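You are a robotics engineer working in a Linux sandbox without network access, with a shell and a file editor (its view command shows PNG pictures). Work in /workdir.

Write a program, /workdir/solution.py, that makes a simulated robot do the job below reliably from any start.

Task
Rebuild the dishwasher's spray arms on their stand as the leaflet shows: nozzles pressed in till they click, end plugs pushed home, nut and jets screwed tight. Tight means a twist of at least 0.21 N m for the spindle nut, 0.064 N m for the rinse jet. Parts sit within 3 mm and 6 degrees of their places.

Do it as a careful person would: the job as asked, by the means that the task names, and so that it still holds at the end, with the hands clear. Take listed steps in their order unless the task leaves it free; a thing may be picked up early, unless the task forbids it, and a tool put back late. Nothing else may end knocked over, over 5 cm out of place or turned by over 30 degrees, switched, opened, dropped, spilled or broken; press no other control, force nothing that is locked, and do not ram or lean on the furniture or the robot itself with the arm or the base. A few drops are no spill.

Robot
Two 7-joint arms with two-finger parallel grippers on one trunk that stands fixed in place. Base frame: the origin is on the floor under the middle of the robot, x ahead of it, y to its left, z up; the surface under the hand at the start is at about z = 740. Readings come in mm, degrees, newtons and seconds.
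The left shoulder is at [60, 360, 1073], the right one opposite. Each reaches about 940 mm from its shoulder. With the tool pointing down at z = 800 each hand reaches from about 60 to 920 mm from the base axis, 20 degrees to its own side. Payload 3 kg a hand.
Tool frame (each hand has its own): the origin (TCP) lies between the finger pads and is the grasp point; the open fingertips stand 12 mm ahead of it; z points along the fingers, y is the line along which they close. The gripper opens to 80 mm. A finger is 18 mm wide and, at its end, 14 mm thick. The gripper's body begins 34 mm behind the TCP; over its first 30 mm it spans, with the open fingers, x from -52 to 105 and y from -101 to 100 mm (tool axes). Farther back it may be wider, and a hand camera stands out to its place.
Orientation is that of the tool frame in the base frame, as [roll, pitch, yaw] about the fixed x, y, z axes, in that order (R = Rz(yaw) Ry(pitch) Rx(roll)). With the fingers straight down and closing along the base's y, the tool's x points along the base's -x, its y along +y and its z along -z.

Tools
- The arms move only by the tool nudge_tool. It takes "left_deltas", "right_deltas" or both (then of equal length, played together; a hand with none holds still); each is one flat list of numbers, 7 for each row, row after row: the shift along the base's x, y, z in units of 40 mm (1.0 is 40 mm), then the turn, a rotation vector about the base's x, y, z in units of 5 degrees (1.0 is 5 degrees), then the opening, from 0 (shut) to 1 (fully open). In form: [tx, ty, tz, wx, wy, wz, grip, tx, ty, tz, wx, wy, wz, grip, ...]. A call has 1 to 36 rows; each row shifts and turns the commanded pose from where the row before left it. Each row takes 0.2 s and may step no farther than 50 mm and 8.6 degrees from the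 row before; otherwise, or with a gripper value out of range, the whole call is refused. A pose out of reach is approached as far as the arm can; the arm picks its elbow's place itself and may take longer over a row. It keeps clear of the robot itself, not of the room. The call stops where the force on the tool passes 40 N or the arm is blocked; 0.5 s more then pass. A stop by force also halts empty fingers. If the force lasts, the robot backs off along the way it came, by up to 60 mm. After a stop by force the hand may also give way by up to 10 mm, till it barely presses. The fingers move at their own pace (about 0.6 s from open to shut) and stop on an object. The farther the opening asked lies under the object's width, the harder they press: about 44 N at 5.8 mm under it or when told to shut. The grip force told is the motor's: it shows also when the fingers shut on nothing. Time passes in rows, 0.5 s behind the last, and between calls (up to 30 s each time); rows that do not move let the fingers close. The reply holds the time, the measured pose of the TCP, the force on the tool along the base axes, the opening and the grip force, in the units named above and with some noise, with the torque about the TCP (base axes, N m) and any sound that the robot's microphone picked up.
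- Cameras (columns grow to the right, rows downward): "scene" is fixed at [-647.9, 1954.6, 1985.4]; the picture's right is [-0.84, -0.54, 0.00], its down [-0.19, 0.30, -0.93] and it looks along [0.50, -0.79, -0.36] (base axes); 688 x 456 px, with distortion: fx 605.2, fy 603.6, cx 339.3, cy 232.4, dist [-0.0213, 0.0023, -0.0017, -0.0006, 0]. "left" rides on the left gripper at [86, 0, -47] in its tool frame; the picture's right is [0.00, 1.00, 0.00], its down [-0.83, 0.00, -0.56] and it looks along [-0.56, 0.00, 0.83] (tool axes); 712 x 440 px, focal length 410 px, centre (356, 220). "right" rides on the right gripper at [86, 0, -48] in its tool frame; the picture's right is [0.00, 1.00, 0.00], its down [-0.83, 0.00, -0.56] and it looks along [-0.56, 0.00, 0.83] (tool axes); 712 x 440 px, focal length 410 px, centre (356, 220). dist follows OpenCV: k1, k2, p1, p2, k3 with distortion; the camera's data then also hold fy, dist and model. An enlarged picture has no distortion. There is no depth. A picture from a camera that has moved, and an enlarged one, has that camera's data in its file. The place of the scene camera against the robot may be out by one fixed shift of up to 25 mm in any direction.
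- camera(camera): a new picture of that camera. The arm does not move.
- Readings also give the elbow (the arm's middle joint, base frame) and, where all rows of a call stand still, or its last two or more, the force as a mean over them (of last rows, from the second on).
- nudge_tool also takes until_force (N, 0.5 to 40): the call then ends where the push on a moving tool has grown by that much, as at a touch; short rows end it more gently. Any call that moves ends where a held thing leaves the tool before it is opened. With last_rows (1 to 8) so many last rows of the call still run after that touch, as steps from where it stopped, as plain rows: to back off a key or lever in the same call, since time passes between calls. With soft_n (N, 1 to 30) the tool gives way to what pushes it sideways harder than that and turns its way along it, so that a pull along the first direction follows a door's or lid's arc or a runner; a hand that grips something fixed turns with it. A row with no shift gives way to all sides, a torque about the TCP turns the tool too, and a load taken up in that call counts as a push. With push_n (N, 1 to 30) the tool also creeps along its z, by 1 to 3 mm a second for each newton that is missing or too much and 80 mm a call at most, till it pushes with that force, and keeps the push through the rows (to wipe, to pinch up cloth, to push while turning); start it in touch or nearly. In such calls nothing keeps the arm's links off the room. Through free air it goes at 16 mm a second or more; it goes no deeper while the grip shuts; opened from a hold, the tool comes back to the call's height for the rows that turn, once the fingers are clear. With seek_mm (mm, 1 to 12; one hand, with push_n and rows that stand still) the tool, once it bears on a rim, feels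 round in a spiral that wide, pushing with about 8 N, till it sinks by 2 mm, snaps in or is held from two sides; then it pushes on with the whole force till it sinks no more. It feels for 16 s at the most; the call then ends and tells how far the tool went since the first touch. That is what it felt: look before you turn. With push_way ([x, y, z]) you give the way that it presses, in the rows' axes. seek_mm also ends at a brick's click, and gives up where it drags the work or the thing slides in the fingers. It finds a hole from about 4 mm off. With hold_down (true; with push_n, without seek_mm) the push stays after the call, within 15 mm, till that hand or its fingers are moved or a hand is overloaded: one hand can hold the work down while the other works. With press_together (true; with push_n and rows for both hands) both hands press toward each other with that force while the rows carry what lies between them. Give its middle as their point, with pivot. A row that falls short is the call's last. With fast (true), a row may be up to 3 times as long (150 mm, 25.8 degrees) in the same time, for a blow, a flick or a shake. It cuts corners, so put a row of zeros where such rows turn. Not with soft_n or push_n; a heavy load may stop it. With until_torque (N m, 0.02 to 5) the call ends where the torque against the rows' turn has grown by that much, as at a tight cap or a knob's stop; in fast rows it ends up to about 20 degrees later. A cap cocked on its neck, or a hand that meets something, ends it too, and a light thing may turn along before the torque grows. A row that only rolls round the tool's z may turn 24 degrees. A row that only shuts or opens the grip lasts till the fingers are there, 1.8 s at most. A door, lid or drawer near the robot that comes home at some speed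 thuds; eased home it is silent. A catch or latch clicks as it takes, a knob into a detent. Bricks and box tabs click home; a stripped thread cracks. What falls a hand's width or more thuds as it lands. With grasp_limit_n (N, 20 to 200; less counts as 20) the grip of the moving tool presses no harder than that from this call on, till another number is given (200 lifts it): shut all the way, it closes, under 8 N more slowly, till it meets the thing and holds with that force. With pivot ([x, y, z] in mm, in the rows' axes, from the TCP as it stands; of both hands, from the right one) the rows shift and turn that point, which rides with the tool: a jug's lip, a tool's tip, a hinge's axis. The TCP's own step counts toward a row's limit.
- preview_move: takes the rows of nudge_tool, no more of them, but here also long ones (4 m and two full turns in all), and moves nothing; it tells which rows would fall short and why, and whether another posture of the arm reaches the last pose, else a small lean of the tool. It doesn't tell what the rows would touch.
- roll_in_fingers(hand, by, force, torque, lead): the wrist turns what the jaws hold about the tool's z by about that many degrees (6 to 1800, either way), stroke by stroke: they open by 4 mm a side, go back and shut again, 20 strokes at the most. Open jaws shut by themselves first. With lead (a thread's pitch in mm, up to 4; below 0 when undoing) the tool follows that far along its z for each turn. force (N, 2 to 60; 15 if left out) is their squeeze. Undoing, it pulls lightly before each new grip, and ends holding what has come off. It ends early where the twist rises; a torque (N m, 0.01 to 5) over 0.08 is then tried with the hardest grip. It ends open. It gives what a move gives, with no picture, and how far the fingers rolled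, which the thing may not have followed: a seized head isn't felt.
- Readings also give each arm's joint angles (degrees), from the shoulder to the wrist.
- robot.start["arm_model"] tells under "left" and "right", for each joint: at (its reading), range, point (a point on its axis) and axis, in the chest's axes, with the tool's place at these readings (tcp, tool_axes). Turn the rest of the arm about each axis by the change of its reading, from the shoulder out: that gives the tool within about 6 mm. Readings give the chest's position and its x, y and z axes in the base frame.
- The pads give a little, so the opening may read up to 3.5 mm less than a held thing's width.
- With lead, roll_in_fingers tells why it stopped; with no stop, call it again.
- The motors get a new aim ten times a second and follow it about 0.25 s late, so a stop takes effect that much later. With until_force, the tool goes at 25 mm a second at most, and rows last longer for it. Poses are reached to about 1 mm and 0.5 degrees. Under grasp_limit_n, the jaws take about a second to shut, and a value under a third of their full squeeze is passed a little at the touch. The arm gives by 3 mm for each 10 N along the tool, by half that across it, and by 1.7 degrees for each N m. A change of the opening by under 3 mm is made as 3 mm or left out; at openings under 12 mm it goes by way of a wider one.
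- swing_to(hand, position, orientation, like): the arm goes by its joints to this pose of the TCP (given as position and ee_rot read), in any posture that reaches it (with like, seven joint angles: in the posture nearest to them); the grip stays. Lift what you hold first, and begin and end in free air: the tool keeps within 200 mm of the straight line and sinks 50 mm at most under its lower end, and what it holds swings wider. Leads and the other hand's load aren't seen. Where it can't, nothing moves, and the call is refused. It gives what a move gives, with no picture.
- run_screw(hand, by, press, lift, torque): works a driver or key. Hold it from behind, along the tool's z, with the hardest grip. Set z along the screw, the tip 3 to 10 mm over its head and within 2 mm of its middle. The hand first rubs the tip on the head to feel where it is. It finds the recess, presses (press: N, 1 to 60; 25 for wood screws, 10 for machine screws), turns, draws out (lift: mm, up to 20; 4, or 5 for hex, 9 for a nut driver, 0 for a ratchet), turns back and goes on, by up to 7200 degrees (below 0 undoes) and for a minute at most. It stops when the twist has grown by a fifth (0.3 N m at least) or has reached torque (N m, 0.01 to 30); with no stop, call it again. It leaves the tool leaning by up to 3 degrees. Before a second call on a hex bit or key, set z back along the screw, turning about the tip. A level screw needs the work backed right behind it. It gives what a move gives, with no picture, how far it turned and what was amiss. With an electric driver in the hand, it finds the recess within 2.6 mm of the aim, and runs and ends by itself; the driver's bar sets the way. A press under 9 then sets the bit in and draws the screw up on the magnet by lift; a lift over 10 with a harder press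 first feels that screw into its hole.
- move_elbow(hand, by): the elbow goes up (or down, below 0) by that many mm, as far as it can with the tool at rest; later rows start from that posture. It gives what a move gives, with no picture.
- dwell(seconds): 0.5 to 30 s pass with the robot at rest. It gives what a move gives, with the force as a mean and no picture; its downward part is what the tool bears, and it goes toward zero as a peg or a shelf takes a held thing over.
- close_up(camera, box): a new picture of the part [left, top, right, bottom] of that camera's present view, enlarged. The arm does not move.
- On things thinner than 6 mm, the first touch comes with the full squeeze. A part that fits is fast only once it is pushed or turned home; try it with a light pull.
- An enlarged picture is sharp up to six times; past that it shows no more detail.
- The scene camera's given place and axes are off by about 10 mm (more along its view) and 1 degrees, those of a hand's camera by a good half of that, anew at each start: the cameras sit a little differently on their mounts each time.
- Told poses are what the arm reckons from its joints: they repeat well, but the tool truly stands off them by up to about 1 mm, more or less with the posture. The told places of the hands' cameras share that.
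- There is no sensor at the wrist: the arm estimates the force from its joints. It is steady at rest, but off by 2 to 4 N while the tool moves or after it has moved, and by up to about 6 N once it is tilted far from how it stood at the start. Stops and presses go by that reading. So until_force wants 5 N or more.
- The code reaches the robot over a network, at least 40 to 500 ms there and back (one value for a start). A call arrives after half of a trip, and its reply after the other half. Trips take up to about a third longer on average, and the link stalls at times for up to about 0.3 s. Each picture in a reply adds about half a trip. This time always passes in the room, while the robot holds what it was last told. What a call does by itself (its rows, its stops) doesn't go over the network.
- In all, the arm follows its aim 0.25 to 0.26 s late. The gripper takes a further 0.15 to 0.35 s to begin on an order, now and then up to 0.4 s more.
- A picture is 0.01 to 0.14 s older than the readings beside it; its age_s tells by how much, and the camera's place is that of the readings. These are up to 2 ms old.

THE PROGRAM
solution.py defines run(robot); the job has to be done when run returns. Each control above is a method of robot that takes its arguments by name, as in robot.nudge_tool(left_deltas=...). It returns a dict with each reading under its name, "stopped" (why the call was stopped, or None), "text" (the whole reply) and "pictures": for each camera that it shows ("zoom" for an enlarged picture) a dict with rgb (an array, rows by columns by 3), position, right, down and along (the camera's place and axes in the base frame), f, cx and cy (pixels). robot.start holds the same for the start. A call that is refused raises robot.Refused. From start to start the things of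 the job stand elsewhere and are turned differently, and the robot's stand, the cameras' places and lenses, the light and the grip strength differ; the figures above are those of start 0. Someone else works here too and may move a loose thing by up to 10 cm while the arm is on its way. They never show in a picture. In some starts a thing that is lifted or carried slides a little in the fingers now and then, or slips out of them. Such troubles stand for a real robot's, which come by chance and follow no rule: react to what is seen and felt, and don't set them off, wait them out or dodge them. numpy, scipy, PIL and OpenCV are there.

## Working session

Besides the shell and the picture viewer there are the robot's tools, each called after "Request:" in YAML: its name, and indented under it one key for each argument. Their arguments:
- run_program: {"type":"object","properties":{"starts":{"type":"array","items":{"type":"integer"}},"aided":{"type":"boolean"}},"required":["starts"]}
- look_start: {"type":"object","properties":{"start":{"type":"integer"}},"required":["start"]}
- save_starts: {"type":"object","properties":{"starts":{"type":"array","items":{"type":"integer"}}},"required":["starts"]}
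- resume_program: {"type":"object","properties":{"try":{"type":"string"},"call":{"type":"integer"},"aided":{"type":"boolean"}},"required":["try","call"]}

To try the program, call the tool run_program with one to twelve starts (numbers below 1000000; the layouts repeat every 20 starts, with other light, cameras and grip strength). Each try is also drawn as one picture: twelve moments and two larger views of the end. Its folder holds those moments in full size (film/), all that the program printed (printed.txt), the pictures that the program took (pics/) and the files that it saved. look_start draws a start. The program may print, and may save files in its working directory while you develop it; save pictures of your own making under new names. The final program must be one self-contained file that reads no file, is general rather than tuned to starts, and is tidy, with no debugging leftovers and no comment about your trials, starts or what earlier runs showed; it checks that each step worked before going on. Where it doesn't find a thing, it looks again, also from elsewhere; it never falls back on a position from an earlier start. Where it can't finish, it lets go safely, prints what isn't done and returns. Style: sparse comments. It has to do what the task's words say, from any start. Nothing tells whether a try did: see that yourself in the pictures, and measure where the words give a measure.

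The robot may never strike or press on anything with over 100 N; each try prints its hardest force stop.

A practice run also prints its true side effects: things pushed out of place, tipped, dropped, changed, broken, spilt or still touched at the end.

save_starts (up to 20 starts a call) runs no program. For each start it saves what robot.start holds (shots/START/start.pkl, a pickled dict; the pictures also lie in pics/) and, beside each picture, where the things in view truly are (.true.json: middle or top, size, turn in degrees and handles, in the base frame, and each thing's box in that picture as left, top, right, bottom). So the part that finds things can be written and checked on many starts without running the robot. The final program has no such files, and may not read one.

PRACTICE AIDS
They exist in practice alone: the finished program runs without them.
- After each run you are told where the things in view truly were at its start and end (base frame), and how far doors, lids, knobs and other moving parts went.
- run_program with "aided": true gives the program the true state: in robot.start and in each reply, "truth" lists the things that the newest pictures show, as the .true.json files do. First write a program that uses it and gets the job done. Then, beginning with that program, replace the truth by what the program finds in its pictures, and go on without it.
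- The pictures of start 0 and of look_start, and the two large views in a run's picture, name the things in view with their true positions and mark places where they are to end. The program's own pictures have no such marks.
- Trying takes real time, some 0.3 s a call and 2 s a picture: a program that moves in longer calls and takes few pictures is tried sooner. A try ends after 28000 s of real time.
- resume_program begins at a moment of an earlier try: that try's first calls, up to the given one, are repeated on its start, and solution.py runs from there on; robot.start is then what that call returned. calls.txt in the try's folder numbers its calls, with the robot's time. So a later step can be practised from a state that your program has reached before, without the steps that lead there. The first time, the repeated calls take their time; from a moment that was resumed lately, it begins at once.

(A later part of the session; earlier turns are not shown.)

```bash
cd /workdir; cat dev/m1.py; cat dev/hooks.py; cat dev/res.py; cat build.sh dev/build.sh 2>/dev/null; cat dev/lg; wc -l src/*.py
```

```text
def EXPERIMENT(job, arm, thing, seat, tool):
    def go(name, depth, force, step):
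        stopped = arm.reach_for(tool(depth), force, step)
        log(name, stopped, tool(0).gap(arm.pose), arm.force, 'SNAP' * ('heard' in arm.reply['text']))
        return stopped
    def left(): return tool(0).gap(arm.pose)[:3] @ -seat.way
    if thing.shape is NOZZLE:
        spare = job.site.terrain().headroom(tool(0)(finger_points(arm.width)), 0); log('spare', spare)
        go('in', 1, 8, 1.2); snap = 'heard' in arm.reply['text']
        arm.look(around(seat.pose.p, 18))
        if spare > 0.5: go('press', -9, 24, 1.5)
        else: go('half', -2, 13, 1.2)
        thing.snap = snap or 'heard' in arm.reply['text']
    elif thing.shape is PLUG:
        go('in', 3, 6, 1.2); go('pull', 8, 6, 1)
        for d in (0, -1.5, -3, -4.5):
            go(f'push{d}', d, 20, 1.0); truth('stand')
            if go('pull', 5, 6, 1): break
        go('back', -1, 6, 1)
    elif thing.shape in (NUT, JET):
        go('in', -2, 6, 1.2)
        arm.look(around(seat.pose.p, 25))
        for k in range(4):
            r = arm.note(job.robot.roll_in_fingers(hand=arm.side, by=1800, force=15, torque=0.3 if thing.shape is NUT else 0.09, lead=1.5 if thing.shape is NUT else 1.0))
            arm.aim = arm.pose; log('rolled', tool(0).gap(arm.pose), r['stopped']); arm.look(around(seat.pose.p, 25)); truth(thing.name.split()[-1], 'stand', 'rinse arm')
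            if 'twist' in r['text']: break
    else:
        stopped = go('in', seat.lead - 5, 7, 1.2)
        if stopped and left() > seat.lead - 2.5:
            arm.play([arm.aim] * 4, push_n=10, push_way=[float(x) for x in seat.way], seek_mm=3); arm.aim = arm.pose
        go('down', -4, 8, 2.5)
    arm.look(); truth(thing.name.split()[-1], 'stand')
def AFTER(job, arm, thing, seat):
    if thing.shape is PLUG:
        job.gaze(arm, seat.mouth, yaw_and_pitch(arm.pose.R)[0], 34, 150); arm.look(around(seat.mouth, 20)); truth('stand', 'plug', 'wash arm')
    if thing.shape is NOZZLE and not thing.snap:
        arm.look(around(seat.pose.p, 18)); truth('nozzle')
        thing.place(seat.pose.shifted(EZ * 6))
        tool = job.planner.poke(arm, seat.pose.p + 20 * EZ)
        arm.opening = 0
        job.travel(arm, tool.shifted(EZ * 15)); arm.look(around(seat.pose.p, 25))
        arm.move(tool, within=0.7)
        for f in (22, 30):
            st = arm.reach_for(tool.shifted(EZ * -20), f, 1.5); log('poke', st, arm.pose.p - seat.pose.p, arm.force, 'SNAP' * ('heard' in arm.reply['text']))
            if 'heard' in arm.reply['text']: break
        arm.play(straight(arm.aim, tool.shifted(EZ * 15), 10)); thing.place(seat.pose); arm.look(); truth('nozzle', 'stand')
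def run(robot):
    job = begin(robot)
    try:
        if not RESUME: job.survey(); dump(job, 'survey')
        fails = 0
        for seats in job.steps():
            seats = [s for s in seats if not any(t.host and norm(t.pose.p - s.pose.p) < 5 for t in job.site.all(s.kind))]
            for k in range(14):
                if not seats: break
                try:
                    job.fit_one(seats); dump(job, 'step')
                except Trouble as e:
                    log('TROUBLE', e); fails += 1
                    if fails > 4 or any(a.load for a in job.arms): raise
    except Exception:
        log(traceback.format_exc()); dump(job, 'end')
# ---- dev hooks
import pickle, time, os, traceback
np.set_printoptions(suppress=True, linewidth=220, precision=2)
LOG = open('log.txt', 'w') if not os.environ.get('OFFLINE') else None
STATE = dict(n=0, t=0, views=0, truth=None)
def log(*a):
    print(f"[{STATE['n']} {STATE['t']:.0f}s]", *a, file=LOG, flush=True)
def ps(P):
    return f"{np.round(P.p,1)} z{np.round(P.R[:,2],3)} yaw {P.yaw:.1f}"
class Spy:
    def __init__(s, r): s.r = r; s.start = r.start; s.Refused = r.Refused
    def __getattr__(s, name):
        def call(**k):
            STATE['n'] += 1
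            r = getattr(s.r, name)(**k)
            STATE['t'] = r.get('time', STATE['t']); STATE['truth'] = r.get('truth', STATE['truth'])
            if name not in ('camera', 'close_up'):
                hs = [h for h in ('left', 'right') if h + '_deltas' in k or k.get('hand') == h]
                extra = [l for l in r['text'].split('\n') if not l.startswith(('left_', 'right_', 'chest', 'time', 'left joints', 'right joints'))]
                log('  .', name, {a: (len(b) // 7 if a.endswith('deltas') else b) for a, b in k.items()},
                    *[f"{r[h+'_position']} {r[h+'_ee_rot']} F{r[h+'_wrist_force']} T{r[h+'_wrist_torque']} w{r[h+'_width']} g{r[h+'_grasp_force']} q{[round(x) for x in r[h+'_joint angles']]}" for h in hs if h + '_position' in r], *extra)
            return r
        return call
_look = Arm.look
def look(self, points=None):
    v = _look(self, points)
    v.n = STATE['n']; v.side = self.side; v.width = self.width
    if LOG: pickle.dump(dict(side=self.side, jpg=cv2.imencode('.jpg', v.rgb, [cv2.IMWRITE_JPEG_QUALITY, 97])[1], f=v.f, cx=v.centre[0] + .5, cy=v.centre[1] + .5, tool=(v.tool.p, v.tool.R), mount=(self.mount.p, self.mount.R), width=self.width, truth=STATE['truth']), open(f'v{v.n:04d}.pkl', 'wb'))
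    return v
Arm.look = look
DRAW = []
def dump(job, name):
    ix = {id(t): k for k, t in enumerate(job.site.things)}
    P = lambda p: p and (p.p, p.R)
    pickle.dump(dict(n=STATE['n'], start={k: v for k, v in job.robot.start.items() if k not in ('pictures', 'truth')}, things=[(t.name, P(t.local), ix.get(id(t.host)), t.lost) for t in job.site.things],
                     arms=[(P(a.mount), a.cast, P(a.aim), a.opening) for a in job.arms]), open(f's{STATE["n"]:04d}_{name}.pkl', 'wb'))
    pickle.dump(DRAW, open('draw.pkl', 'wb'))
def restore(job, d):
    for t, (_, p, h, lost) in zip(job.site.things, d['things']): t.host, t.local, t.lost = None if h is None else job.site.things[h], p and Pose(*p), lost
    STATE['n'] = d['n']
    for a, (m, c, aim, o) in zip(job.arms, d['arms']): a.mount, a.cast, a.aim, a.opening = Pose(*m), c, Pose(*aim), o
def truth(*names):
    log('TRUTH', [(t['name'], t['centre'], t['yaw'], t['tilt']) for t in STATE['truth'] or [] if any(n in t['name'] for n in names)])
RESUME = None
def begin(robot):
    spy = Spy(robot)
    if RESUME: spy.start = RESUME['start']
    job = Job(spy)
    if RESUME:
        restore(job, RESUME)
        for a in job.arms: a.note(robot.start)
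    return job
import sys,glob,pickle,base64,os,subprocess
run,n,main=sys.argv[1],int(sys.argv[2]),sys.argv[3]
d=pickle.load(open(sorted(glob.glob(f'/workdir/runs/{run}/s{n:04d}_*.pkl'))[0],'rb'))
if 'start' not in d:
    st=pickle.load(open(f"/workdir/shots/{int(run.split('start')[1].split('_')[0])}/start.pkl",'rb')); d['start']={k:v for k,v in st.items() if k not in('pictures','truth')}
subprocess.run(['/workdir/dev/build.sh',main])
open('/workdir/solution.py','a').write(f"import base64\nRESUME = pickle.loads(base64.b64decode({base64.b64encode(pickle.dumps(d))!r}))\n")
#!/bin/bash
# build.sh main.py : src + hooks + main
cd /workdir; (for f in src/*.py; do cat $f; echo; echo; done; cat dev/hooks.py; cat $1) > solution.py; python3 -m py_compile solution.py
#!/bin/bash
# lg run [from-call] : log without plain moves
awk -v from=${2:-0} '{n=substr($1,2)+0} /^\[/{on=(n>=from)} on' /workdir/runs/$1/log.txt | grep -v "  \. nudge_tool {'[a-z]*_deltas': [0-9]*} .*[0-9]\]\( head pan.*\)\?$" | grep -v "preview_move.*reach.*every\|^    [~^ ]*$" | sed 's/ head pan, tilt: \[[^]]*\]//; s/np.float64//g; s/array//g' | cut -c1-${W:-260}
  221 src/a_geom.py
  170 src/b_parts.py
  311 src/c_fit.py
  154 src/d_arm.py
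  117 src/e_site.py
  209 src/f_plan.py
  312 src/g_job.py
 1494 total
```

```bash
cd /workdir; cat src/a_geom.py src/b_parts.py
```

```text
"""Rebuilds the dishwasher's spray arms on their stand with two arms and their hand cameras."""
import itertools

import cv2
import numpy as np
from scipy.optimize import least_squares
from scipy.spatial.transform import Rotation

EX, EY, EZ = np.eye(3)
DOWN = np.diag([-1.0, 1.0, -1.0])


# ---------------------------------------------------------------- geometry

def vec(*v):
    return np.array(v, float)


def norm(v):
    return float(np.linalg.norm(v))


def unit(v):
    v = np.asarray(v, float)
    return v / np.maximum(np.linalg.norm(v, axis=-1, keepdims=True), 1e-9)


def turn(w):
    return Rotation.from_rotvec(np.asarray(w, float), degrees=True).as_matrix()


def turn_of(R):
    return Rotation.from_matrix(R).as_rotvec(degrees=True)


def rx(a):
    return turn(EX * a)


def ry(a):
    return turn(EY * a)


def rz(a):
    return turn(EZ * a)


def wrap(a, period=360.0):
    return (a + period / 2) % period - period / 2


def heading(v):
    return float(np.degrees(np.arctan2(v[1], v[0])))


def angle(a, b):
    return float(np.degrees(np.arccos(np.clip(unit(a) @ unit(b), -1, 1))))


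def swing(a, b):
    """The smallest rotation that takes direction a to b."""
    axis = np.cross(a, b)
    if norm(axis) < 1e-9:
        axis = np.cross(a, EX if abs(unit(a)[0]) < 0.9 else EY)
    return turn(unit(axis) * angle(a, b))


class Pose:
    def __init__(self, p=(0, 0, 0), R=None):
        self.p = np.array(p, float)
        self.R = np.eye(3) if R is None else np.array(R, float)

    def __matmul__(self, other):
        return Pose(self(other.p), self.R @ other.R)

    def __call__(self, points):
        return np.asarray(points, float) @ self.R.T + self.p

    def inv(self):
        return Pose(-self.R.T @ self.p, self.R.T)

    def shifted(self, d):
        return Pose(self.p + d, self.R)

    def nudged(self, x):
        return Pose(self.p + x[:3], turn(x[3:]) @ self.R)

    def toward(self, other, share):
        return self.nudged(share * self.gap(other))

    def gap(self, other):
        return np.r_[other.p - self.p, turn_of(other.R @ self.R.T)]

    @property
    def yaw(self):
        return heading(self.R[:, 0])


class Shape:
    """A rigid body as convex solids (they hide things) and the edges that a picture shows."""

    def __init__(self):
        self.solids, self.lines, self.rings, self.cones = [], [], [], []
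        self.hulls = []

    def _solid(self, normals, offsets, hull):
        self.solids.append((np.array(normals, float), np.array(offsets, float)))
        self.hulls.append(np.array(hull, float))
        self.cloud = np.vstack(self.hulls)
        self.middle = (self.cloud.min(0) + self.cloud.max(0)) / 2
        self.radius = np.linalg.norm(self.cloud - self.middle, axis=1).max()

    def line(self, a, b, n1=EZ, n2=EZ, fillet=0.0):
        self.lines.append((vec(*a), vec(*b), vec(*n1), vec(*n2), fillet))
        return self

    def loop(self, points):
        for a, b in zip(points, points[1:] + points[:1]):
            self.line(a, b)
        return self

    def ring(self, radius, z, at=(0, 0)):
        self.rings.append((vec(*at, z), radius))
        return self

    def box(self, size, z, at=(0, 0), fillet=0.0, edges='tsb'):
        """A block standing on height z; edges picks its top, side and bottom edges."""
        half = vec(*size) / 2
        mid = vec(*at, z + half[2])
        normals = np.r_[np.eye(3), -np.eye(3)]
        core, hull = half - fillet, []
        for k, i, j in ((0, 1, 2), (1, 0, 2), (2, 0, 1)):
            for si, sj in itertools.product((-1, 1), repeat=2):
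                n1, n2, along = si * np.eye(3)[i], sj * np.eye(3)[j], np.eye(3)[k]
                c = mid + n1 * core[i] + n2 * core[j]
                hull += list(c + (n1 + n2) * fillet + np.outer(np.linspace(-1, 1, 2 + int(half[k] / 4)), along * half))
                if ('s' if k == 2 else 't' if sj > 0 else 'b') in edges:
                    self.line(c - along * core, c + along * core, n1, n2, fillet)
        self._solid(normals, np.r_[half, half] + normals @ mid - 0.35 * fillet, hull)
        return self

    def lathe(self, profile, faint=()):
        """A convex round body from (radius, z) pairs, bottom to top; faint rims are not looked for."""
        a = np.arange(24) * np.pi / 12
        around = np.c_[np.cos(a), np.sin(a), 0 * a]
        normals, offsets = [-EZ, EZ], [-profile[0][1], profile[-1][1]]
        for (r0, z0), (r1, z1) in zip(profile, profile[1:]):
            n = unit(around * (z1 - z0) + EZ * (r0 - r1))
            normals += list(n)
            offsets += list(np.sum(n * (around * r0 * 0.985 + EZ * z0), 1))
            self.cones.append((r0, z0, r1, z1))
        self._solid(normals, offsets, np.vstack([around[::2] * r + EZ * z for r, z in profile]))
        for k, (r, z) in enumerate(profile):
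            if k not in faint:
                self.ring(r, z)
        return self

    def hexagon(self, flats, z0, z1):
        sides = np.array([rz(60 * k) @ EX for k in range(6)])
        tips = [rz(30) @ n * flats / np.sqrt(3) for n in sides]
        self._solid(np.r_[sides, [-EZ, EZ]], [flats / 2] * 6 + [-z0, z1],
                    [t + EZ * z for t in tips for z in (z0, z1)])
        for z in (z0, z1):
            self.loop([t + EZ * z for t in tips])
        for t in tips:
            self.line(t + EZ * z0, t + EZ * z1)
        return self

    def heights(self, pose, xy):
        """The top of the placed shape over each (x, y); minus infinity beside it."""
        top = np.full(len(xy), -np.inf)
        for normals, offsets in self.solids:
            n = normals @ pose.R.T
            rise = np.where(np.abs(n[:, 2]) < 1e-6, 1e-6, n[:, 2])
            z = (offsets + n @ pose.p - xy @ n[:, :2].T) / rise
            upper, lower = z[:, rise > 0].min(1), z[:, rise < 0].max(1)
            top = np.where(upper > lower, np.maximum(top, upper), top)
        return top

    def hides(self, eye, points, margin=0.08):
        hidden = np.zeros(len(points), bool)
        for normals, offsets in self.solids:
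            out = normals @ eye - offsets + margin
            rate = (points - eye) @ normals.T
            t = -out / np.where(np.abs(rate) < 1e-9, 1e-9, rate)
            enter = np.where(rate < 0, t, 0).max(1)
            leave = np.where(rate >= 0, t, 1).min(1)
            hidden |= np.maximum(enter, 0) < np.minimum(leave, 1)
        return hidden

    def edges(self, eye, step, wanted=None):
        """Points and tangents of the edges that can be seen from eye, in the shape's frame."""
        points, tangents = [], []

        def straight(a, b):
            n = max(1, int(min(norm(b - a) / step, 400)))
            points.append(a + np.outer((np.arange(n) + 1) / (n + 1), b - a))
            tangents.append(np.tile(unit(b - a), (n, 1)))

        for a, b, n1, n2, fillet in self.lines:
            out = n1 * 0
            if fillet:
                f1, f2 = n1 @ (eye - a), n2 @ (eye - a)
                out = fillet * unit(n1 + n2 if f1 * f2 > 0 else n1 * abs(f2) + n2 * abs(f1))
            straight(a + out, b + out)
        for centre, r in self.rings:
            n = int(np.clip(6.28 * r / step, 10, 90))
            a = np.arange(n) * 2 * np.pi / n
            points.append(centre + r * np.c_[np.cos(a), np.sin(a), 0 * a])
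            tangents.append(np.c_[-np.sin(a), np.cos(a), 0 * a])
        for r0, z0, r1, z1 in self.cones:
            c = (r0 + (r1 - r0) * (eye[2] - z0) / (z1 - z0)) / max(norm(eye[:2]), 1e-6)
            if abs(c) < 0.95 and z1 - z0 > 0.8 * step:
                for side in (-1, 1):
                    a = np.arctan2(eye[1], eye[0]) + side * np.arccos(c)
                    way = vec(np.cos(a), np.sin(a), 0)
                    straight(way * r0 + EZ * z0, way * r1 + EZ * z1)
        points, tangents = np.vstack(points), np.vstack(tangents)
        seen = wanted(points) if wanted else np.ones(len(points), bool)
        seen[seen] = ~self.hides(eye, points[seen])
        return points[seen], tangents[seen]
# ---------------------------------------------------------------- the things (mm)

TABLE = 740.0
BOARD_TOP = 20.0
PLATE_TOP = 10.0
BOSS_TOP = 30.0
SPINDLE_TOP = 107.0
WASH_HOLES = {'blue': (-82, -48, 48, 82), 'red': (-116, 116)}
WASH_END = 145.0
RINSE_HOLES = (-92, 92)
MOUNT = Pose((85.8, 0, -47.5), ry(-34.23) @ rz(90))


def rectangle(x, y, z):
    return [(x / 2, y / 2, z), (-x / 2, y / 2, z), (-x / 2, -y / 2, z), (x / 2, -y / 2, z)]


def stand_shape():
    s = Shape().box((260, 110, PLATE_TOP), 0, fillet=1.5, edges='t')
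    s.lathe([(19.75, PLATE_TOP), (19.75, BOSS_TOP - 1), (19.2, BOSS_TOP - 0.4)], faint=[2])
    s.lathe([(4.9, BOSS_TOP), (4.9, SPINDLE_TOP - 0.9), (4.2, SPINDLE_TOP - 0.2)], faint=[0, 1])
    for x in (-100, 100):
        s.box((9.8, 51.8, 23.5), PLATE_TOP, (x, 0), 0.6, 's')
        for k in (-1, 1):
            s.box((9.8, 4.6, 11.5), 33.5, (x, k * 23.6), 0.6, 't')
            s.line((x + k * 4.3, -17, 32.9), (x + k * 4.3, 17, 32.9), k * EX, EZ, 0.6)
    return s


def wash_shape():
    s = Shape().box((2 * WASH_END, 36, 18), 0).box((36, 36, 10), 18, edges='ts').loop(rectangle(20.6, 20.6, 28))
    for x in WASH_HOLES['blue'] + WASH_HOLES['red']:
        s.ring(4.5, 18, (x, 0))
    for x in (-WASH_END, WASH_END):
        s.loop([(x, 15, 15), (x, -15, 15), (x, -15, 3), (x, 15, 3)])
    return s


def rinse_shape():
    s = Shape().box((220, 18, 12), 0).box((31.8, 31.8, 16), 0).ring(5.7, 16)
    for x in RINSE_HOLES:
        s.ring(4, 12, (x, 0))
    return s


def coupling_shape():
    s = Shape().box((19.7, 19.7, 10), 0, fillet=1, edges='sb').box((32, 32, 10), 10, fillet=1, edges='tb')
    return s.box((19.7, 19.7, 10), 20, fillet=1, edges='ts').ring(5.6, 0).ring(5.6, 30)


def leaflet_shape():
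    """A tent card; its printed face looks along -x."""
    s = Shape()
    face = [vec(-96.5, -210, 0), vec(-96.5, 210, 0), vec(0, 210, 265), vec(0, -210, 265)]
    slopes = unit([(-265, 0, 96.5), (265, 0, 96.5)])
    rim = [a + (b - a) * t for a, b in zip(face, face[1:] + face[:1]) for t in np.linspace(0, 1, 20)]
    s._solid(np.r_[slopes, [EY, -EY, -EZ]], [slopes[0, 2] * 265] * 2 + [210, 210, 0], rim)
    return s.loop(face).line(face[0], face[1]).line(face[0], face[1])


def finger_shape(width):
    s = Shape()
    for k in (-1, 1):
        y = k * width / 2
        s.box((17.5, 14, 17.5), -5.5, (0, y + k * 7), edges='')
        s.box((20, 17, 28.5), -34, (0, y + k * 16.5), edges='')
        s.line((8.75, y + k * 9, -3), (8.75, y + k * 9, 8))
        s.line((8.75, y + k * 13.8, -2), (8.75, y + k * 13.8, 8))
        s.line((8.75, y + k * 1.5, -5.5), (8.75, y + k * 7, -5.5))
        s.line((5.25, y + k * 1.5, 8.5), (5.25, y + k * 11, 8.5), EX, EZ, 3.5)
    return s


def skin(size, at, step):
    """Points on a block's faces."""
    points = np.stack(np.meshgrid(*[np.linspace(-s / 2, s / 2, 2 + int(s / step)) for s in size]), -1).reshape(-1, 3)
    return points[(np.abs(points) > vec(*size) / 2 - 0.01).any(1)] + at


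def finger_points(width):
    rim = [(0, 12), (3, 12), (5.5, 12), (7.9, 11), (9, 8.5), (9, 5), (9, 1), (9, -5), (9.5, -12), (10, -20), (10.5, -28)]
    return np.array([(i * x, j * (width / 2 + y), z) for x, z in rim for i in (-1, 1) for j in (-1, 1)
                     for y in np.linspace(0, min(26, 18.5 - 0.375 * z), 5)])


def hand_points():
    wrist = [rz(a) @ vec(r, 0, z) for a in range(0, 360, 12) for r, z in
             ((48, -104), (60, -115), (70, -125), (70, -145), (70, -170), (70, -210), (70, -290))]
    return np.vstack([skin((37, 202, 26), (0, 0, -47), 7), skin((50, 204, 36), (0, 0, -86), 13),
                      skin((22, 32, 36), (-41, 0, -63), 7), skin((20, 26, 36), (86, 0, -65), 7),
                      skin((12, 26, 24), (102, 0, -69), 7), skin((30, 12, 22), (64, 0, -80), 7),
                      skin((26, 12, 14), (36, 0, -85), 7), wrist])


STAND, BOARD, LEAFLET, HAND = stand_shape(), Shape().box((310, 220, 20), 0), leaflet_shape(), hand_points()
LEAFLET_FOOT = Shape().box((40, 420, 0.1), 0, (-76.5, 0), edges='').line((-96.5, -210, 0), (-96.5, 210, 0))
WASH_ARM, RINSE_ARM, COUPLING = wash_shape(), rinse_shape(), coupling_shape()
BUSH = Shape().lathe([(16, 0), (16, 3.9)]).lathe([(9.6, 3.9), (9.6, 16.5), (8.1, 18)]).ring(5.5, 0).ring(5.5, 18)
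RING = Shape().lathe([(14, 0.2), (14, 7.6)]).ring(5.6, 0).ring(5.6, 7.8)
NUT = Shape().lathe([(15.85, 0.3), (15.85, 15.6)]).ring(5.3, 0).ring(5.3, 15.8)
NOZZLE = Shape().lathe([(2.8, -7), (4.2, -5.5), (4.2, 0)], faint=[1, 2]).lathe([(8.5, 0), (8.5, 11.1), (6, 14)]).ring(2.2, 14.2)
JET = Shape().lathe([(2.8, -6), (3.7, -5), (3.7, 0)], faint=[1, 2]).hexagon(14.7, 0, 11).lathe([(5, 11), (3, 16)])
PLUG = Shape().box((18, 36, 14), 0, fillet=1.6).box((11.4, 29.4, 17.2), 12.8, fillet=1.2, edges='ts')


# Colours as log red/green, log blue/green and log brightness: their means, then their spreads.
WOOD = vec(0.275, -0.495, 4.85)
COLOURS = {name: (vec(*c[:3]), vec(*c[3:])) for name, c in dict(
    board=(0.0, -0.11, 5.0, 0.08, 0.1, 0.6), slate=(-0.08, -0.02, 4.4, 0.08, 0.09, 0.7),
    steel=(0.08, -0.14, 4.8, 0.13, 0.16, 0.9), white=(0.05, -0.15, 5.35, 0.12, 0.16, 0.45),
    paper=(0.08, -0.2, 5.1, 0.12, 0.14, 0.5), black=(0.05, -0.11, 3.9, 0.14, 0.16, 0.55),
    yellow=(0.28, -1.3, 4.8, 0.16, 0.35, 0.5), brass=(0.3, -1.05, 4.1, 0.15, 0.25, 0.55),
    green=(-0.54, -0.5, 4.1, 0.28, 0.25, 0.9), blue=(-0.4, 0.45, 4.4, 0.28, 0.28, 0.9),
    red=(1.1, -0.22, 4.2, 0.42, 0.25, 0.9)).items()}


class Grip:
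    """Where the pads may take a part: the closing axis, the width, and the patch (middle, half sizes) between them."""

    def __init__(self, axis, width, middle, half, cost=0.0):
        self.frame = Pose(middle, {'x': rz(90), 'y': np.eye(3), 'z': rx(90)}[axis] if isinstance(axis, str) else axis)
        self.width, self.half, self.cost = width, half, cost


def slanting_grip(shape, slant):
    """A grip over the corners of a lying part: good enough to get it out of a tight place."""
    across = (shape.cloud - shape.middle) @ rx(slant)[:, 1]
    return Grip(rx(slant), round(np.ptp(across)), shape.middle + rx(slant)[:, 1] * (across.min() + across.max()) / 2, (2.5, 2.5), 3.0)


class Kind:
    """A sort of thing. It looks alike in `order` turns about its z, and rests as in `rests` (the usual ways first)."""

    def __init__(self, name, shape, colour, order, rests=(np.eye(3),), grips=(), stem=0.0, lays=()):
        self.name, self.shape, self.colour, self.order, self.grips, self.stem = name, shape, colour, order, grips, stem
        self.rests = [self.resting(R) for R in rests]
        self.lays = [(self.resting(a), self.resting(b)) for a, b in [(rests[0], rests[0]), *lays]]
        if stem:
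            self.rests.insert(0, Pose())
        self.turns = [rz(360 * k / order) for k in range(order)]
        body = max(shape.hulls, key=lambda h: np.ptp(h, axis=0).prod())
        self.core = np.vstack([body.mean(0) + s * (body - body.mean(0)) for s in (0.5, 0.75)])

    def resting(self, R):
        return Pose((0, 0, -(self.shape.cloud @ R[2]).min()), R)


UPRIGHT, ON_SIDE, UPSIDE_DOWN = np.eye(3), ry(90), rx(180)
NOZZLE_GRIPS = [Grip('y', 17, (0, 0, 5.5), (0, 5.5)), Grip('z', 21.2, (0, 0, 3.6), (2.5, 2.5))]
NOZZLE_GRIPS += [slanting_grip(NOZZLE, slant) for slant in (22.5, 45, 67.5)]
KINDS = dict(
    stand=Kind('stand', STAND, 'slate', 2),
    board=Kind('board', BOARD, 'board', 2),
    leaflet=Kind('leaflet', LEAFLET, 'paper', 1),
    bush=Kind('bearing bush', BUSH, 'white', 24, [UPRIGHT, ry(117), UPSIDE_DOWN],
              [Grip('y', 19.2, (0, 0, 10.2), (0, 6.3)), Grip('y', 32, (0, 0, 2), (0, 2))]),
    wash=Kind('wash arm', WASH_ARM, 'steel', 2, [UPRIGHT, rx(90)],
              [Grip('y', 36, (x, 0, 9), (9, 8)) for x in (0, 33)] + [Grip('z', 18, (30, 0, 9), (9, 16))]),
    blue=Kind('blue nozzle', NOZZLE, 'blue', 24, [ON_SIDE, UPSIDE_DOWN], NOZZLE_GRIPS, stem=7),
    red=Kind('red nozzle', NOZZLE, 'red', 24, [ON_SIDE, UPSIDE_DOWN], NOZZLE_GRIPS, stem=7),
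    plug=Kind('end plug', PLUG, 'green', 2, [UPRIGHT, ON_SIDE, rx(90)],
              [Grip('y', 36, (0, 0, 7), (7.5, 5.5)), Grip('x', 18, (0, 0, 7), (16, 5.5))], lays=[(ry(60), ON_SIDE)]),
    coupling=Kind('square coupling', COUPLING, 'black', 4, [UPRIGHT, ON_SIDE, ry(59)],
                  [Grip('y', 19.7, (0, 0, 25), (9, 4.5)), Grip('y', 32, (0, 0, 15), (15, 4.5))]),
    rinse=Kind('rinse arm', RINSE_ARM, 'steel', 2, [UPRIGHT, rx(90), UPSIDE_DOWN],
               [Grip('y', 31.8, (0, 0, 8), (14, 7.5)), Grip('z', 16, (0, 0, 8), (14, 14))]),
    ring=Kind('thrust ring', RING, 'yellow', 24, [UPRIGHT, ON_SIDE], [Grip('y', 28, (0, 0, 4), (0, 3.8))]),
    nut=Kind('spindle nut', NUT, 'steel', 24, [UPRIGHT, ON_SIDE], [Grip('y', 31.7, (0, 0, 8), (0, 7.6))]),
    jet=Kind('rinse jet', JET, 'brass', 6, [ON_SIDE],
             [Grip('x', 14.7, (0, 0, 5.5), (4, 5.5)), Grip('y', 17, (0, 0, 5.5), (0, 5.5))], stem=6))
```

```bash
cd /workdir; cat src/c_fit.py src/d_arm.py
```

```text
# ---------------------------------------------------------------- pictures

def edge_field(tone):
    """Edge directions as doubled angles, so that both polarities count alike."""
    smooth = cv2.GaussianBlur(tone, (0, 0), 0.7)
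    gx, gy = (cv2.Sobel(smooth, cv2.CV_32F, *d, scale=1 / 8) for d in ((1, 0), (0, 1)))
    xx, yy, xy = (gx * gx).mean(2), (gy * gy).mean(2), (gx * gy).mean(2)
    return np.dstack([xx - yy, 2 * xy]) / (xx + yy + 0.015 ** 2)[..., None]


def hues(rgb):
    r, g, b = cv2.split(np.log(rgb.astype(np.float32) + 8))
    return np.dstack([r - g, b - g, (r + g + b) / 3])


def colour_cast(rgb):
    """How far a camera's colours are off, judged by the bench's wood."""
    off = hues(rgb[::4, ::4]).reshape(-1, 3) - WOOD
    wood = (np.abs(off) < vec(0.13, 0.15, 0.45)).all(1)
    return np.median(off[wood], 0) * vec(1, 1, 0) if wood.mean() > 0.1 else np.zeros(3)


class Sight:
    """A camera at a pose, with the things that may stand in its way."""

    def __init__(self, camera, blockers, f=410.0, centre=(356, 220), size=(712, 440)):
        self.camera, self.blockers, self.f = camera, list(blockers), f
        self.centre, self.size = vec(*centre) - 0.5, vec(*size)

    def project(self, points):
        q = (np.asarray(points) - self.camera.p) @ self.camera.R
        return self.centre + self.f * q[..., :2] / np.maximum(q[..., 2:], 1.0)

    def inside(self, uv, border=3):
        return np.all((uv >= border) & (uv < self.size - border), -1)

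    def scale(self, point):
        """Pixels for each mm at that point."""
        return self.f / max((point - self.camera.p) @ self.camera.R[:, 2], 1.0)

    def scale_of(self, shape, pose):
        cloud = pose(shape.cloud)
        inside = self.inside(self.project(cloud))
        return self.scale((cloud[inside] if inside.any() else cloud).mean(0))

    def shows(self, points, blockers=()):
        seen = self.inside(self.project(points))
        for shape, pose in self.blockers + list(blockers):
            back, sight = pose.inv(), points - self.camera.p
            to = pose(shape.middle) - self.camera.p
            share = np.clip(sight @ to / np.sum(sight ** 2, 1), 0, 1)
            near = seen & (np.linalg.norm(share[:, None] * sight - to, axis=1) < shape.radius)
            if near.any():
                seen[near] = ~shape.hides(back(self.camera.p), back(points[near]))
        return seen


class View(Sight):
    """A picture from a hand's camera."""

    def __init__(self, picture, tool, mount, blockers=(), cast=None):
        self.rgb, self.tool = np.asarray(picture['rgb'], np.uint8), tool
        super().__init__(tool @ mount, blockers, picture['f'], (picture['cx'], picture['cy']), self.rgb.shape[1::-1])
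        self.cast = colour_cast(self.rgb) if cast is None else cast
        self.tone = cv2.GaussianBlur(np.log(self.rgb.astype(np.float32) + 25), (0, 0), 0.9)
        self._slopes, self._likeness = None, {}

    def read(self, image, uv):
        uv = np.asarray(uv, np.float32)
        flat = uv.reshape(-1, 2)
        padded = np.zeros((-(-max(len(flat), 1) // 512) * 512, 2), np.float32)
        padded[:len(flat)] = flat
        got = cv2.remap(image, padded.reshape(-1, 512, 2), None, cv2.INTER_LINEAR, borderMode=cv2.BORDER_REPLICATE)
        return got.reshape(len(padded), -1)[:len(flat)].reshape(uv.shape[:-1] + image.shape[2:])

    def slopes(self, blur):
        if self._slopes is None:
            self._slopes = edge_field(self.tone)
        return cv2.GaussianBlur(self._slopes, (0, 0), blur) * np.float32(np.hypot(1, blur / 2))

    def likeness(self, colour):
        """How well each pixel has that colour, from 0 to 1."""
        if colour not in self._likeness:
            mean, spread = COLOURS[colour]
            off = (hues(cv2.GaussianBlur(self.rgb, (0, 0), 0.8)) - self.cast - mean) / spread
            self._likeness[colour] = (1 / (1 + (np.sum(off ** 2, 2) / 2) ** 2)).astype(np.float32)
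        return self._likeness[colour]

    def outline(self, shape, pose, blockers=(), spacing=6.0):
        """The shape's visible edge points and tangents, in its own frame."""
        return shape.edges(pose.inv()(self.camera.p), spacing / self.scale_of(shape, pose), lambda p: self.shows(pose(p), blockers))

    def normals(self, points, tangents):
        uv = self.project(points)
        along = unit(self.project(points + 0.1 * tangents) - uv)
        return uv, along[..., ::-1] * vec(-1, 1)

    def nearest_edges(self, uv, normal, reach):
        """For each point the offset along its normal to the likeliest edge, and that edge's strength."""
        span = int(np.ceil(2.2 * reach)) + 2
        steps = np.arange(-span, span + 1)
        line = uv[:, None] + steps[:, None] * normal[:, None]
        side = normal[:, None, ::-1] * vec(1, -1)
        profile = sum(self.read(self.tone, line + k * side) for k in (-2, 0, 2)) / 3
        slope = np.sqrt(np.mean((profile[:, 2:] - profile[:, :-2]) ** 2, 2)) / 2
        left, mid, right = slope[:, :-2], slope[:, 1:-1], slope[:, 2:]
        steps = steps[2:-2]
        strength = mid / (mid + 0.015) * ((mid >= left) & (mid > right) & (mid > 0.005))
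        best = np.argmax(strength * np.exp(-0.5 * (steps / reach) ** 2), 1)
        left, mid, right, strength = (a[np.arange(len(uv)), best] for a in (left, mid, right, strength))
        return steps[best] + 0.5 * (right - left) / np.maximum(2 * mid - left - right, 1e-6) * (strength > 0), strength


class Match:
    """Edge points of a shape, paired with the picture's edges."""

    def __init__(self, view, shape, pose, reach, blockers=()):
        self.view, self.reach = view, reach
        self.points, tangents = view.outline(shape, pose, blockers)
        uv, self.normal = view.normals(pose(self.points), tangents @ pose.R.T)
        self.offset, self.strength = view.nearest_edges(uv, self.normal, reach)
        self.uv = uv + self.offset[:, None] * self.normal
        self.weight = np.sqrt(self.strength)

    def misses(self, pose):
        return np.sum((self.view.project(pose(self.points)) - self.uv) * self.normal, 1)

    def agreement(self, tolerance):
        return self.strength * np.exp(-0.5 * (self.offset / tolerance) ** 2)


def slide(views, shape, pose, offsets, yaws=(0,), grain=1.0, blockers=()):
    """Scores the shape's edges at every shift and yaw; gives an array, yaws by shifts."""
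    score, count = np.zeros((len(yaws), len(offsets))), np.zeros((len(yaws), 1))
    for view in views:
        scale = view.scale_of(shape, pose)
        field = view.slopes(max(0.7, 0.6 * grain * scale))
        for k, yaw in enumerate(yaws):
            turned = Pose(pose.p, rz(yaw) @ pose.R)
            points, tangents = view.outline(shape, turned, blockers, max(5.0, 1.5 * grain * scale))
            points, tangents = (a[::1 + len(a) // 160] for a in (points, tangents))
            if len(points):
                _, n = view.normals(turned(points), tangents @ turned.R.T)
                doubled = np.c_[n[:, 0] ** 2 - n[:, 1] ** 2, 2 * n[:, 0] * n[:, 1]]
                uv = view.project(turned(points) + offsets[:, None])
                score[k] += np.sum(np.sum(view.read(field, uv) * doubled, 2) * view.inside(uv), 1)
                count[k] += len(points)
    return score / np.maximum(count, 8)


def grid(spans, step, axes=np.eye(3)):
    ticks = [np.arange(-round(s / step), round(s / step) + 1) * step for s in spans]
    return np.stack(np.meshgrid(*ticks), -1).reshape(-1, 3) @ axes.T


def fit(views, shape, pose, slack, reach=1.0, blockers=(), axes=np.eye(3)):
    """Draws a pose onto the pictures' edges. slack is its leeway in mm and degrees along axes.

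    Gives the pose and a quality from 0 to 1."""
    basis = np.kron(np.eye(2), axes) * np.asarray(slack, float)
    x = np.zeros(6)
    for share in (1.0, 0.7, 0.45, 0.3, 0.2, 0.15):
        now = pose.nudged(basis @ x)
        matches = [Match(v, shape, now, max(1.3, reach * share * v.scale_of(shape, now)), blockers) for v in views]
        if sum(len(m.points) for m in matches) < 8:
            return pose, 0.0
        weight = np.concatenate([m.weight / m.reach for m in matches])

        def misses(y):
            return np.concatenate([m.misses(pose.nudged(basis @ y)) for m in matches])

        reaches = np.concatenate([np.full(len(m.points), m.reach) for m in matches])
        for _ in range(3):
            r = misses(x)
            J = np.column_stack([(misses(x + 0.01 * e) - r) / 0.01 if s else 0 * r for e, s in zip(np.eye(6), slack)])
            w = (weight / (1 + (r / reaches) ** 2)) ** 2 / 4
            x = x - np.linalg.solve(J.T @ (J * w[:, None]) + np.eye(6), J.T @ (w * r) + x)
    pose = pose.nudged(basis @ x)
    return pose, quality(views, shape, pose, blockers)


def quality(views, shape, pose, blockers=()):
    """The share of the shape's edges that the pictures show. Pictures from several places get more leeway."""
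    leeway = 0.25 if all(norm(v.tool.p - views[0].tool.p) < 5 for v in views) else 1.5
    scores = []
    for view in views:
        tolerance = max(1.0, leeway * view.scale_of(shape, pose))
        scores += list(Match(view, shape, pose, tolerance, blockers).agreement(tolerance))
    return float(np.sum(scores) / max(len(scores), 20))


def home_in(views, shape, pose, spans, grain, yaw_span=0.0, blockers=(), axes=np.eye(3), down_to=0.8):
    """Searches the shifts (and yaws) round a pose, from coarse to fine."""
    spans = np.asarray(spans, float)
    while True:
        step = np.degrees(grain / shape.radius)
        yaws = np.arange(-round(yaw_span / step), round(yaw_span / step) + 1) * step
        offsets = grid(spans, grain, axes)
        score = slide(views, shape, pose, offsets, yaws, grain, blockers)
        k, j = np.unravel_index(score.argmax(), score.shape)
        pose = Pose(pose.p + offsets[j], rz(yaws[k]) @ pose.R)
        if grain <= down_to:
            return pose
        spans, yaw_span, grain = np.minimum(spans, 1.5 * grain), min(yaw_span, step), grain / 2


def tint(views, kind, pose, blockers=()):
    """How well the placed thing shows its colour, from 0 to 1."""
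    points, values = pose(kind.core), []
    for view in views:
        values += list(view.read(view.likeness(kind.colour), view.project(points[view.shows(points, blockers)])))
    return float(np.sum(values) / max(len(values), 8))


def standing_out(tone, radius):
    """How far each pixel differs from the ground round it, from 0 to 1."""
    ground = cv2.medianBlur(((tone[1::3, 1::3] - 3.2) * 100).astype(np.uint8), 2 * radius + 1)
    off = np.mean((tone - cv2.resize(ground.astype(np.float32) / 100 + 3.205, tone.shape[1::-1])) ** 2, 2)
    return off / (off + 0.07 ** 2)


class Overhead:
    """Pictures laid on a level plane, where a thing's outline from above can be searched for everywhere."""

    def __init__(self, views, kind, z, step, region, blockers):
        self.step = step
        xs, ys = (np.arange(low, high, step) for low, high in zip(*region))
        self.points = points = np.dstack([*np.meshgrid(xs, ys), np.full((len(ys), len(xs)), z)])
        total, weights = 0.0, 1e-3
        for view in views:
            uv, coarse = view.project(points), points[1::3, 1::3]
            seen = view.shows(coarse.reshape(-1, 3), blockers).reshape(coarse.shape[:2]).astype(np.float32)
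            seen = cv2.resize(cv2.erode(seen, np.ones((3, 3))), (len(xs), len(ys)))
            weight = (seen * unit(view.camera.p - points)[..., 2] ** 10).astype(np.float32)[..., None]
            tone = view.read(cv2.GaussianBlur(view.tone, (0, 0), 0.3 * step), uv)
            edges, colour = edge_field(tone), view.read(view.likeness(kind.colour), uv)
            edges -= 0.8 * cv2.GaussianBlur(edges, (0, 0), 3)
            if kind.shape.radius < 50:
                colour *= standing_out(tone, int(17 / step))
            total, weights = total + weight * np.dstack([edges, colour]), weights + weight
        self.fields = total / weights

    def score(self, shape, R):
        half = int((shape.radius + norm(shape.middle)) / self.step) + 5
        size, pose = 2 * half + 1, Pose(R=R)
        points, tangents = shape.edges(R.T @ EZ * 1e4, self.step)
        points, (tx, ty, _) = pose(points), (tangents @ R.T).T
        cells = tuple(np.round(points[:, 1::-1] / self.step).astype(int).T + half)
        stamps = np.zeros((3, size, size), np.float32)
        np.add.at(stamps[0], cells, (ty * ty - tx * tx) / len(points))
        np.add.at(stamps[1], cells, -2 * tx * ty / len(points))
        for hull in shape.hulls:
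            cv2.fillConvexPoly(stamps[2], cv2.convexHull(np.round(pose(hull)[:, :2] / self.step + half).astype(np.int32)), 1)
        around = cv2.dilate(stamps[2], np.ones((9, 9))) - cv2.dilate(stamps[2], np.ones((3, 3)))
        stamps[2] = 0.6 * stamps[2] / stamps[2].sum() - 0.4 * around / around.sum()
        return sum(cv2.filter2D(field, -1, cv2.GaussianBlur(stamp, (0, 0), 0.6), borderType=cv2.BORDER_CONSTANT)
                   for field, stamp in zip(cv2.split(self.fields), stamps))


def guesses(views, kind, rest, floor, region, count, blockers=(), free=None):
    """The likeliest places of a thing that rests that way on that height; free tells where it may lie."""
    shape = LEAFLET_FOOT if kind.shape is LEAFLET else kind.shape
    step = float(np.clip(shape.radius / 50, 1.5, 3.5))
    widest = max((rest(h) for h in shape.hulls), key=lambda h: np.ptp(h[:, :2], axis=0).prod())
    top = widest[:, 2].max() - (0 if abs(rest.R[2, 2]) > 0.99 else 0.35 * np.ptp(widest[:, 2]))
    if free:
        xy = np.moveaxis(np.mgrid[tuple(slice(low, high, 10) for low, high in zip(*region))], 0, -1)
        xy = xy[free(xy, floor)]
        if not len(xy):
            return []
        region = xy.min(0) - 15, xy.max(0) + 15
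    plane = Overhead(views, kind, floor + top, step, region, blockers)
    if free:
        plane.fields[~free(plane.points, floor)] = 0
    period = 360 / kind.order if abs(rest.R[2, 2]) > 0.99 else 360
    yaws = np.linspace(0, period, int(np.ceil(np.radians(period) * shape.radius / (3 * step))), endpoint=False)
    best, best_yaw = np.full(plane.points.shape[:2], -9.0), np.zeros(plane.points.shape[:2])
    for yaw in yaws:
        score = plane.score(shape, rz(yaw) @ rest.R)
        best_yaw[score > best] = yaw
        best = np.maximum(best, score)
    found = []
    while len(found) < count and best.max() > 0.1:
        j, i = np.unravel_index(best.argmax(), best.shape)
        found.append(Pose((*plane.points[j, i, :2], floor), rz(best_yaw[j, i])) @ rest)
        cv2.circle(best, (int(i), int(j)), int(min(0.7 * shape.radius, 0.5 * np.ptp(shape.cloud, axis=0)[:2].min()) / step), -9, -1)
    return found


def find_mount(views, poses):
    """Where the camera sits on the hand, from the stand's pose in each view and from the open fingers.

    Gives the mount, the stand's pose and by how many mm the views disagree."""
    stand = Pose((*poses[0].p[:2], TABLE), rz(poses[0].yaw))
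    matches, fingers, x = [Match(v, STAND, p, 1.5) for v, p in zip(views, poses)], [], np.zeros(15)
    leeway = vec(30, 30, 30, 3, 3, 3, 99, 99, 0.5, 0.2, 0.2, 99, 0.6, 0.6, 0.6)

    def misses(y):
        for view in views:
            view.camera = view.tool @ MOUNT.nudged(y[:6])
        return np.concatenate([0.3 * m.weight * m.misses(stand.nudged(y[6:12])) for m in matches] + [y / leeway] +
                              [0.2 * m.weight * m.misses(m.view.tool @ Pose(y[12:])) for m in fingers])

    for reach in (7, 3, 1.5, None):
        x = least_squares(misses, x, loss='soft_l1', f_scale=0.2).x
        misses(x)
        if reach:
            fingers = [Match(v, v.blockers[0][0], v.tool @ Pose(x[12:]), reach) for v in views]
    stand = stand.nudged(x[6:12])
    scatter = max(np.sqrt(np.average(m.misses(stand) ** 2, weights=m.weight + 1e-6)) / m.view.scale(stand.p) for m in matches)
    return MOUNT.nudged(x[:6]), stand, scatter
# ---------------------------------------------------------------- the arms

class Trouble(Exception):
    """A step didn't go as planned."""


def stance(yaw, pitch=0.0):
    """Tool axes: fingers down, the camera behind; a positive pitch raises the camera."""
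    return rz(yaw) @ ry(pitch) @ DOWN


def lean_and_yaw(R):
    lean = swing(-EZ, R[:, 2])
    return turn_of(lean), heading((lean.T @ R @ DOWN)[:, 0])


def straight(a, b, step, step_angle=7.5):
    gap = a.gap(b)
    n = max(1, int(np.ceil(max(norm(gap[:3]) / step, norm(gap[3:]) / step_angle))))
    return [a.toward(b, (k + 1) / n) for k in range(n)]


class Arm:
    def __init__(self, robot, side):
        self.robot, self.side, self.sign = robot, side, 1 if side == 'left' else -1
        model, chest = robot.start['arm_model'][side], vec(*robot.start['chest position'])
        self.rest, self.limits = vec(*model['at']), np.array(model['range'], float)
        self.pivots, self.axes = np.array(model['point']) + chest, unit(model['axis'])
        self.note(robot.start)
        self.rest_pose = self.aim = self.pose
        self.opening, self.mount, self.cast = 80.0, MOUNT, None
        self.load = None

    def note(self, reply):
        self.reply = reply
        angles = reply[self.side + '_ee_rot']
        self.pose = Pose(reply[self.side + '_position'], Rotation.from_euler('xyz', angles, degrees=True).as_matrix())
        self.width = reply[self.side + '_width']
        self.force = vec(*reply[self.side + '_wrist_force'])
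        self.joints = vec(*reply[self.side + '_joint angles'])
        return reply

    def bearing(self, p):
        return heading(p - self.pivots[0])

    def solve(self, poses):
        """Joint angles for the poses, and the room that is left to the limits (degrees; below 0: out of reach)."""
        goal_p, goal_R = np.array([t.p for t in poses]), np.array([t.R for t in poses])
        q = np.tile(self.rest, (len(poses), 1))
        swivel = np.array([self.bearing(p) for p in goal_p]) - self.bearing(self.rest_pose.p)
        yaws = np.array([lean_and_yaw(R)[1] for R in goal_R]) - lean_and_yaw(self.rest_pose.R)[1]
        q[:, 0] += swivel * np.sign(self.axes[0, 2])
        q[:, 6] += (yaws - swivel) * np.sign(self.axes[6, 2])
        middle = self.limits[6].mean()
        for _ in range(30):
            R, p, axes, pivots = np.tile(np.eye(3), (len(q), 1, 1)), np.zeros((len(q), 3)), [], []
            for axis, pivot, dq in zip(self.axes, self.pivots, (q - self.rest).T):
                axes.append(R @ axis)
                pivots.append(R @ pivot + p)
                R = R @ turn(np.outer(dq, axis))
                p = pivots[-1] - R @ pivot
            p, R = R @ self.rest_pose.p + p, R @ self.rest_pose.R
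            miss = np.c_[(goal_p - p) / 300, np.radians(turn_of(goal_R @ R.transpose(0, 2, 1)))]
            J = np.stack([np.c_[np.cross(a, p - c) / 300, a] for a, c in zip(axes, pivots)], 2)
            dq = np.degrees(np.einsum('nij,ni->nj', J, np.linalg.solve(
                J @ J.transpose(0, 2, 1) + 0.002 * np.eye(6), miss[..., None])[..., 0]))
            q += dq / np.maximum(1, np.abs(dq).max(1, keepdims=True) / 15)
        q[:, 6] = middle + wrap(q[:, 6] - middle)
        room = np.minimum(q - self.limits[:, 0], self.limits[:, 1] - q).min(1)
        room = np.minimum(room, np.minimum(q[:, 3] - 33, q[:, 5] - 2))
        return q, np.where(np.linalg.norm(miss, axis=1) < 0.004, room, -99)

    def glide(self, a, b, step=40.0):
        """Poses from a to b. The tool passes through upright, and turns the way round that the last joint allows."""
        (lean_a, yaw_a), (lean_b, yaw_b) = lean_and_yaw(a.R), lean_and_yaw(b.R)
        q = self.solve([a, b])[0]
        last = self.joints[6] if norm(a.gap(self.pose)[3:]) < 5 and norm(a.p[:2] - self.pose.p[:2]) < 60 else q[0, 6]
        needed = (q[1, 6] - last) * np.sign(self.axes[6, 2]) + self.bearing(b.p) - self.bearing(a.p)
        spin = needed + wrap(yaw_b - yaw_a - needed)
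        middle = (lean_a + lean_b) / 2 * (norm(lean_a - lean_b) < 25)
        tilt = 2 * max(norm(lean_a - middle), norm(lean_b - middle))
        n = 2 * int(np.ceil(max(norm(b.p - a.p) / step, (abs(spin) + 0.6 * tilt) / 7.5, np.hypot(spin, tilt) / 7, 1) / 2))
        return [Pose(a.p + t * (b.p - a.p), turn(middle + abs(2 * t - 1) * ((lean_a, lean_b)[int(t > 0.5)] - middle)) @ stance(yaw_a + t * spin))
                for t in (np.arange(n) + 1) / n]

    def rows(self, poses):
        gaps = [a.gap(b) for a, b in zip([self.aim] + poses, poses)]
        return [float(x) for g in gaps for x in (*g[:3] / 40, *g[3:] / 5, self.opening / 80)]

    def can(self, poses):
        reply = self.robot.preview_move(**{self.side + '_deltas': self.rows(poses)})
        return self.side + ' hand would fall short' not in reply

    def play(self, poses, **options):
        """Runs through the poses, one for each row. Gives the reason if it was stopped."""
        for k in range(0, len(poses), 36):
            part = poses[k:k + 36]
            stopped = self.note(self.robot.nudge_tool(**{self.side + '_deltas': self.rows(part)}, **options))['stopped']
            self.aim = self.pose if stopped else part[-1]
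            if stopped:
                return stopped

    def fly(self, poses, settle=2):
        """A move through free air; the aim is kept in step with where the tool gets to."""
        stopped = self.play(poses + poses[-1:] * settle)
        gap = self.aim.gap(self.pose)
        astray = max(norm(gap[:3]) / 2, norm(gap[3:]))
        self.aim = self.aim.toward(self.pose, 1.0 if astray > 1 else 0.4)
        if stopped or astray > 5:
            raise Trouble(f'the {self.side} arm did not get through ({stopped or "out of reach"})')

    def move(self, goal, step=30.0, within=None):
        self.fly(straight(self.aim, goal, step))
        for _ in range(3):
            gap = self.pose.gap(goal)
            if within is None or max(norm(gap[:3]), norm(gap[3:])) < within:
                break
            self.fly([self.aim.nudged(gap)])

    def reach_for(self, goal, force, step):
        """Moves straight till the goal or a touch. Gives whether it touched."""
        shift = self.pose.gap(goal)[:3]
        return bool(self.play(straight(self.aim, self.aim.shifted(shift), step), until_force=force))

    def set_jaws(self, opening, **options):
        self.opening = float(np.clip(opening, 0, 80))
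        self.play([self.aim] * 2, **options)

    def outline(self, load=None):
        """Points on the hand and on what it holds, in the tool's frame."""
        load = load or self.load
        return np.vstack([HAND[::3], finger_points(max(self.width, self.opening))] + ([load[1](load[0].shape.cloud)] if load else []))

    def would_see(self, tool, points):
        """Whether the points would be in the picture, past the fingers and the load, with the tool in that pose."""
        blockers = [(finger_shape(self.width), tool)] + ([(self.load[0].shape, tool @ self.load[1])] if self.load else [])
        return Sight(tool @ self.mount, blockers).shows(points).all()

    def look(self, points=None):
        """A picture from the hand's camera; with points, an enlarged one of them."""
        camera, box = self.pose @ self.mount, None
        if points is not None:
            q = camera.inv()(points)
            uv = np.clip(vec(356, 220) + 410 * q[:, :2] / np.maximum(q[:, 2:], 10), 0, (712, 440))
            half = vec(356, 220) * np.clip(np.max((np.ptp(uv, axis=0) + 12) / (712, 440)), 1 / 6, 1)
            middle = np.clip((uv.min(0) + uv.max(0)) / 2, half, (712, 440) - half)
            box = [int(x) for x in (*middle - half, *middle + half)] if half[0] < 320 else None
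        if box:
            picture = self.robot.close_up(camera=self.side, box=box)['pictures']['zoom']
        else:
            picture = self.robot.camera(camera=self.side)['pictures'][self.side]
        axes = Rotation.from_matrix(np.column_stack([picture[k] for k in ('right', 'down', 'along')])).as_matrix()
        tool = Pose(self.pose.p, axes @ MOUNT.R.T)
        return View(picture, tool, self.mount, [(finger_shape(self.width), tool)], self.cast)
```

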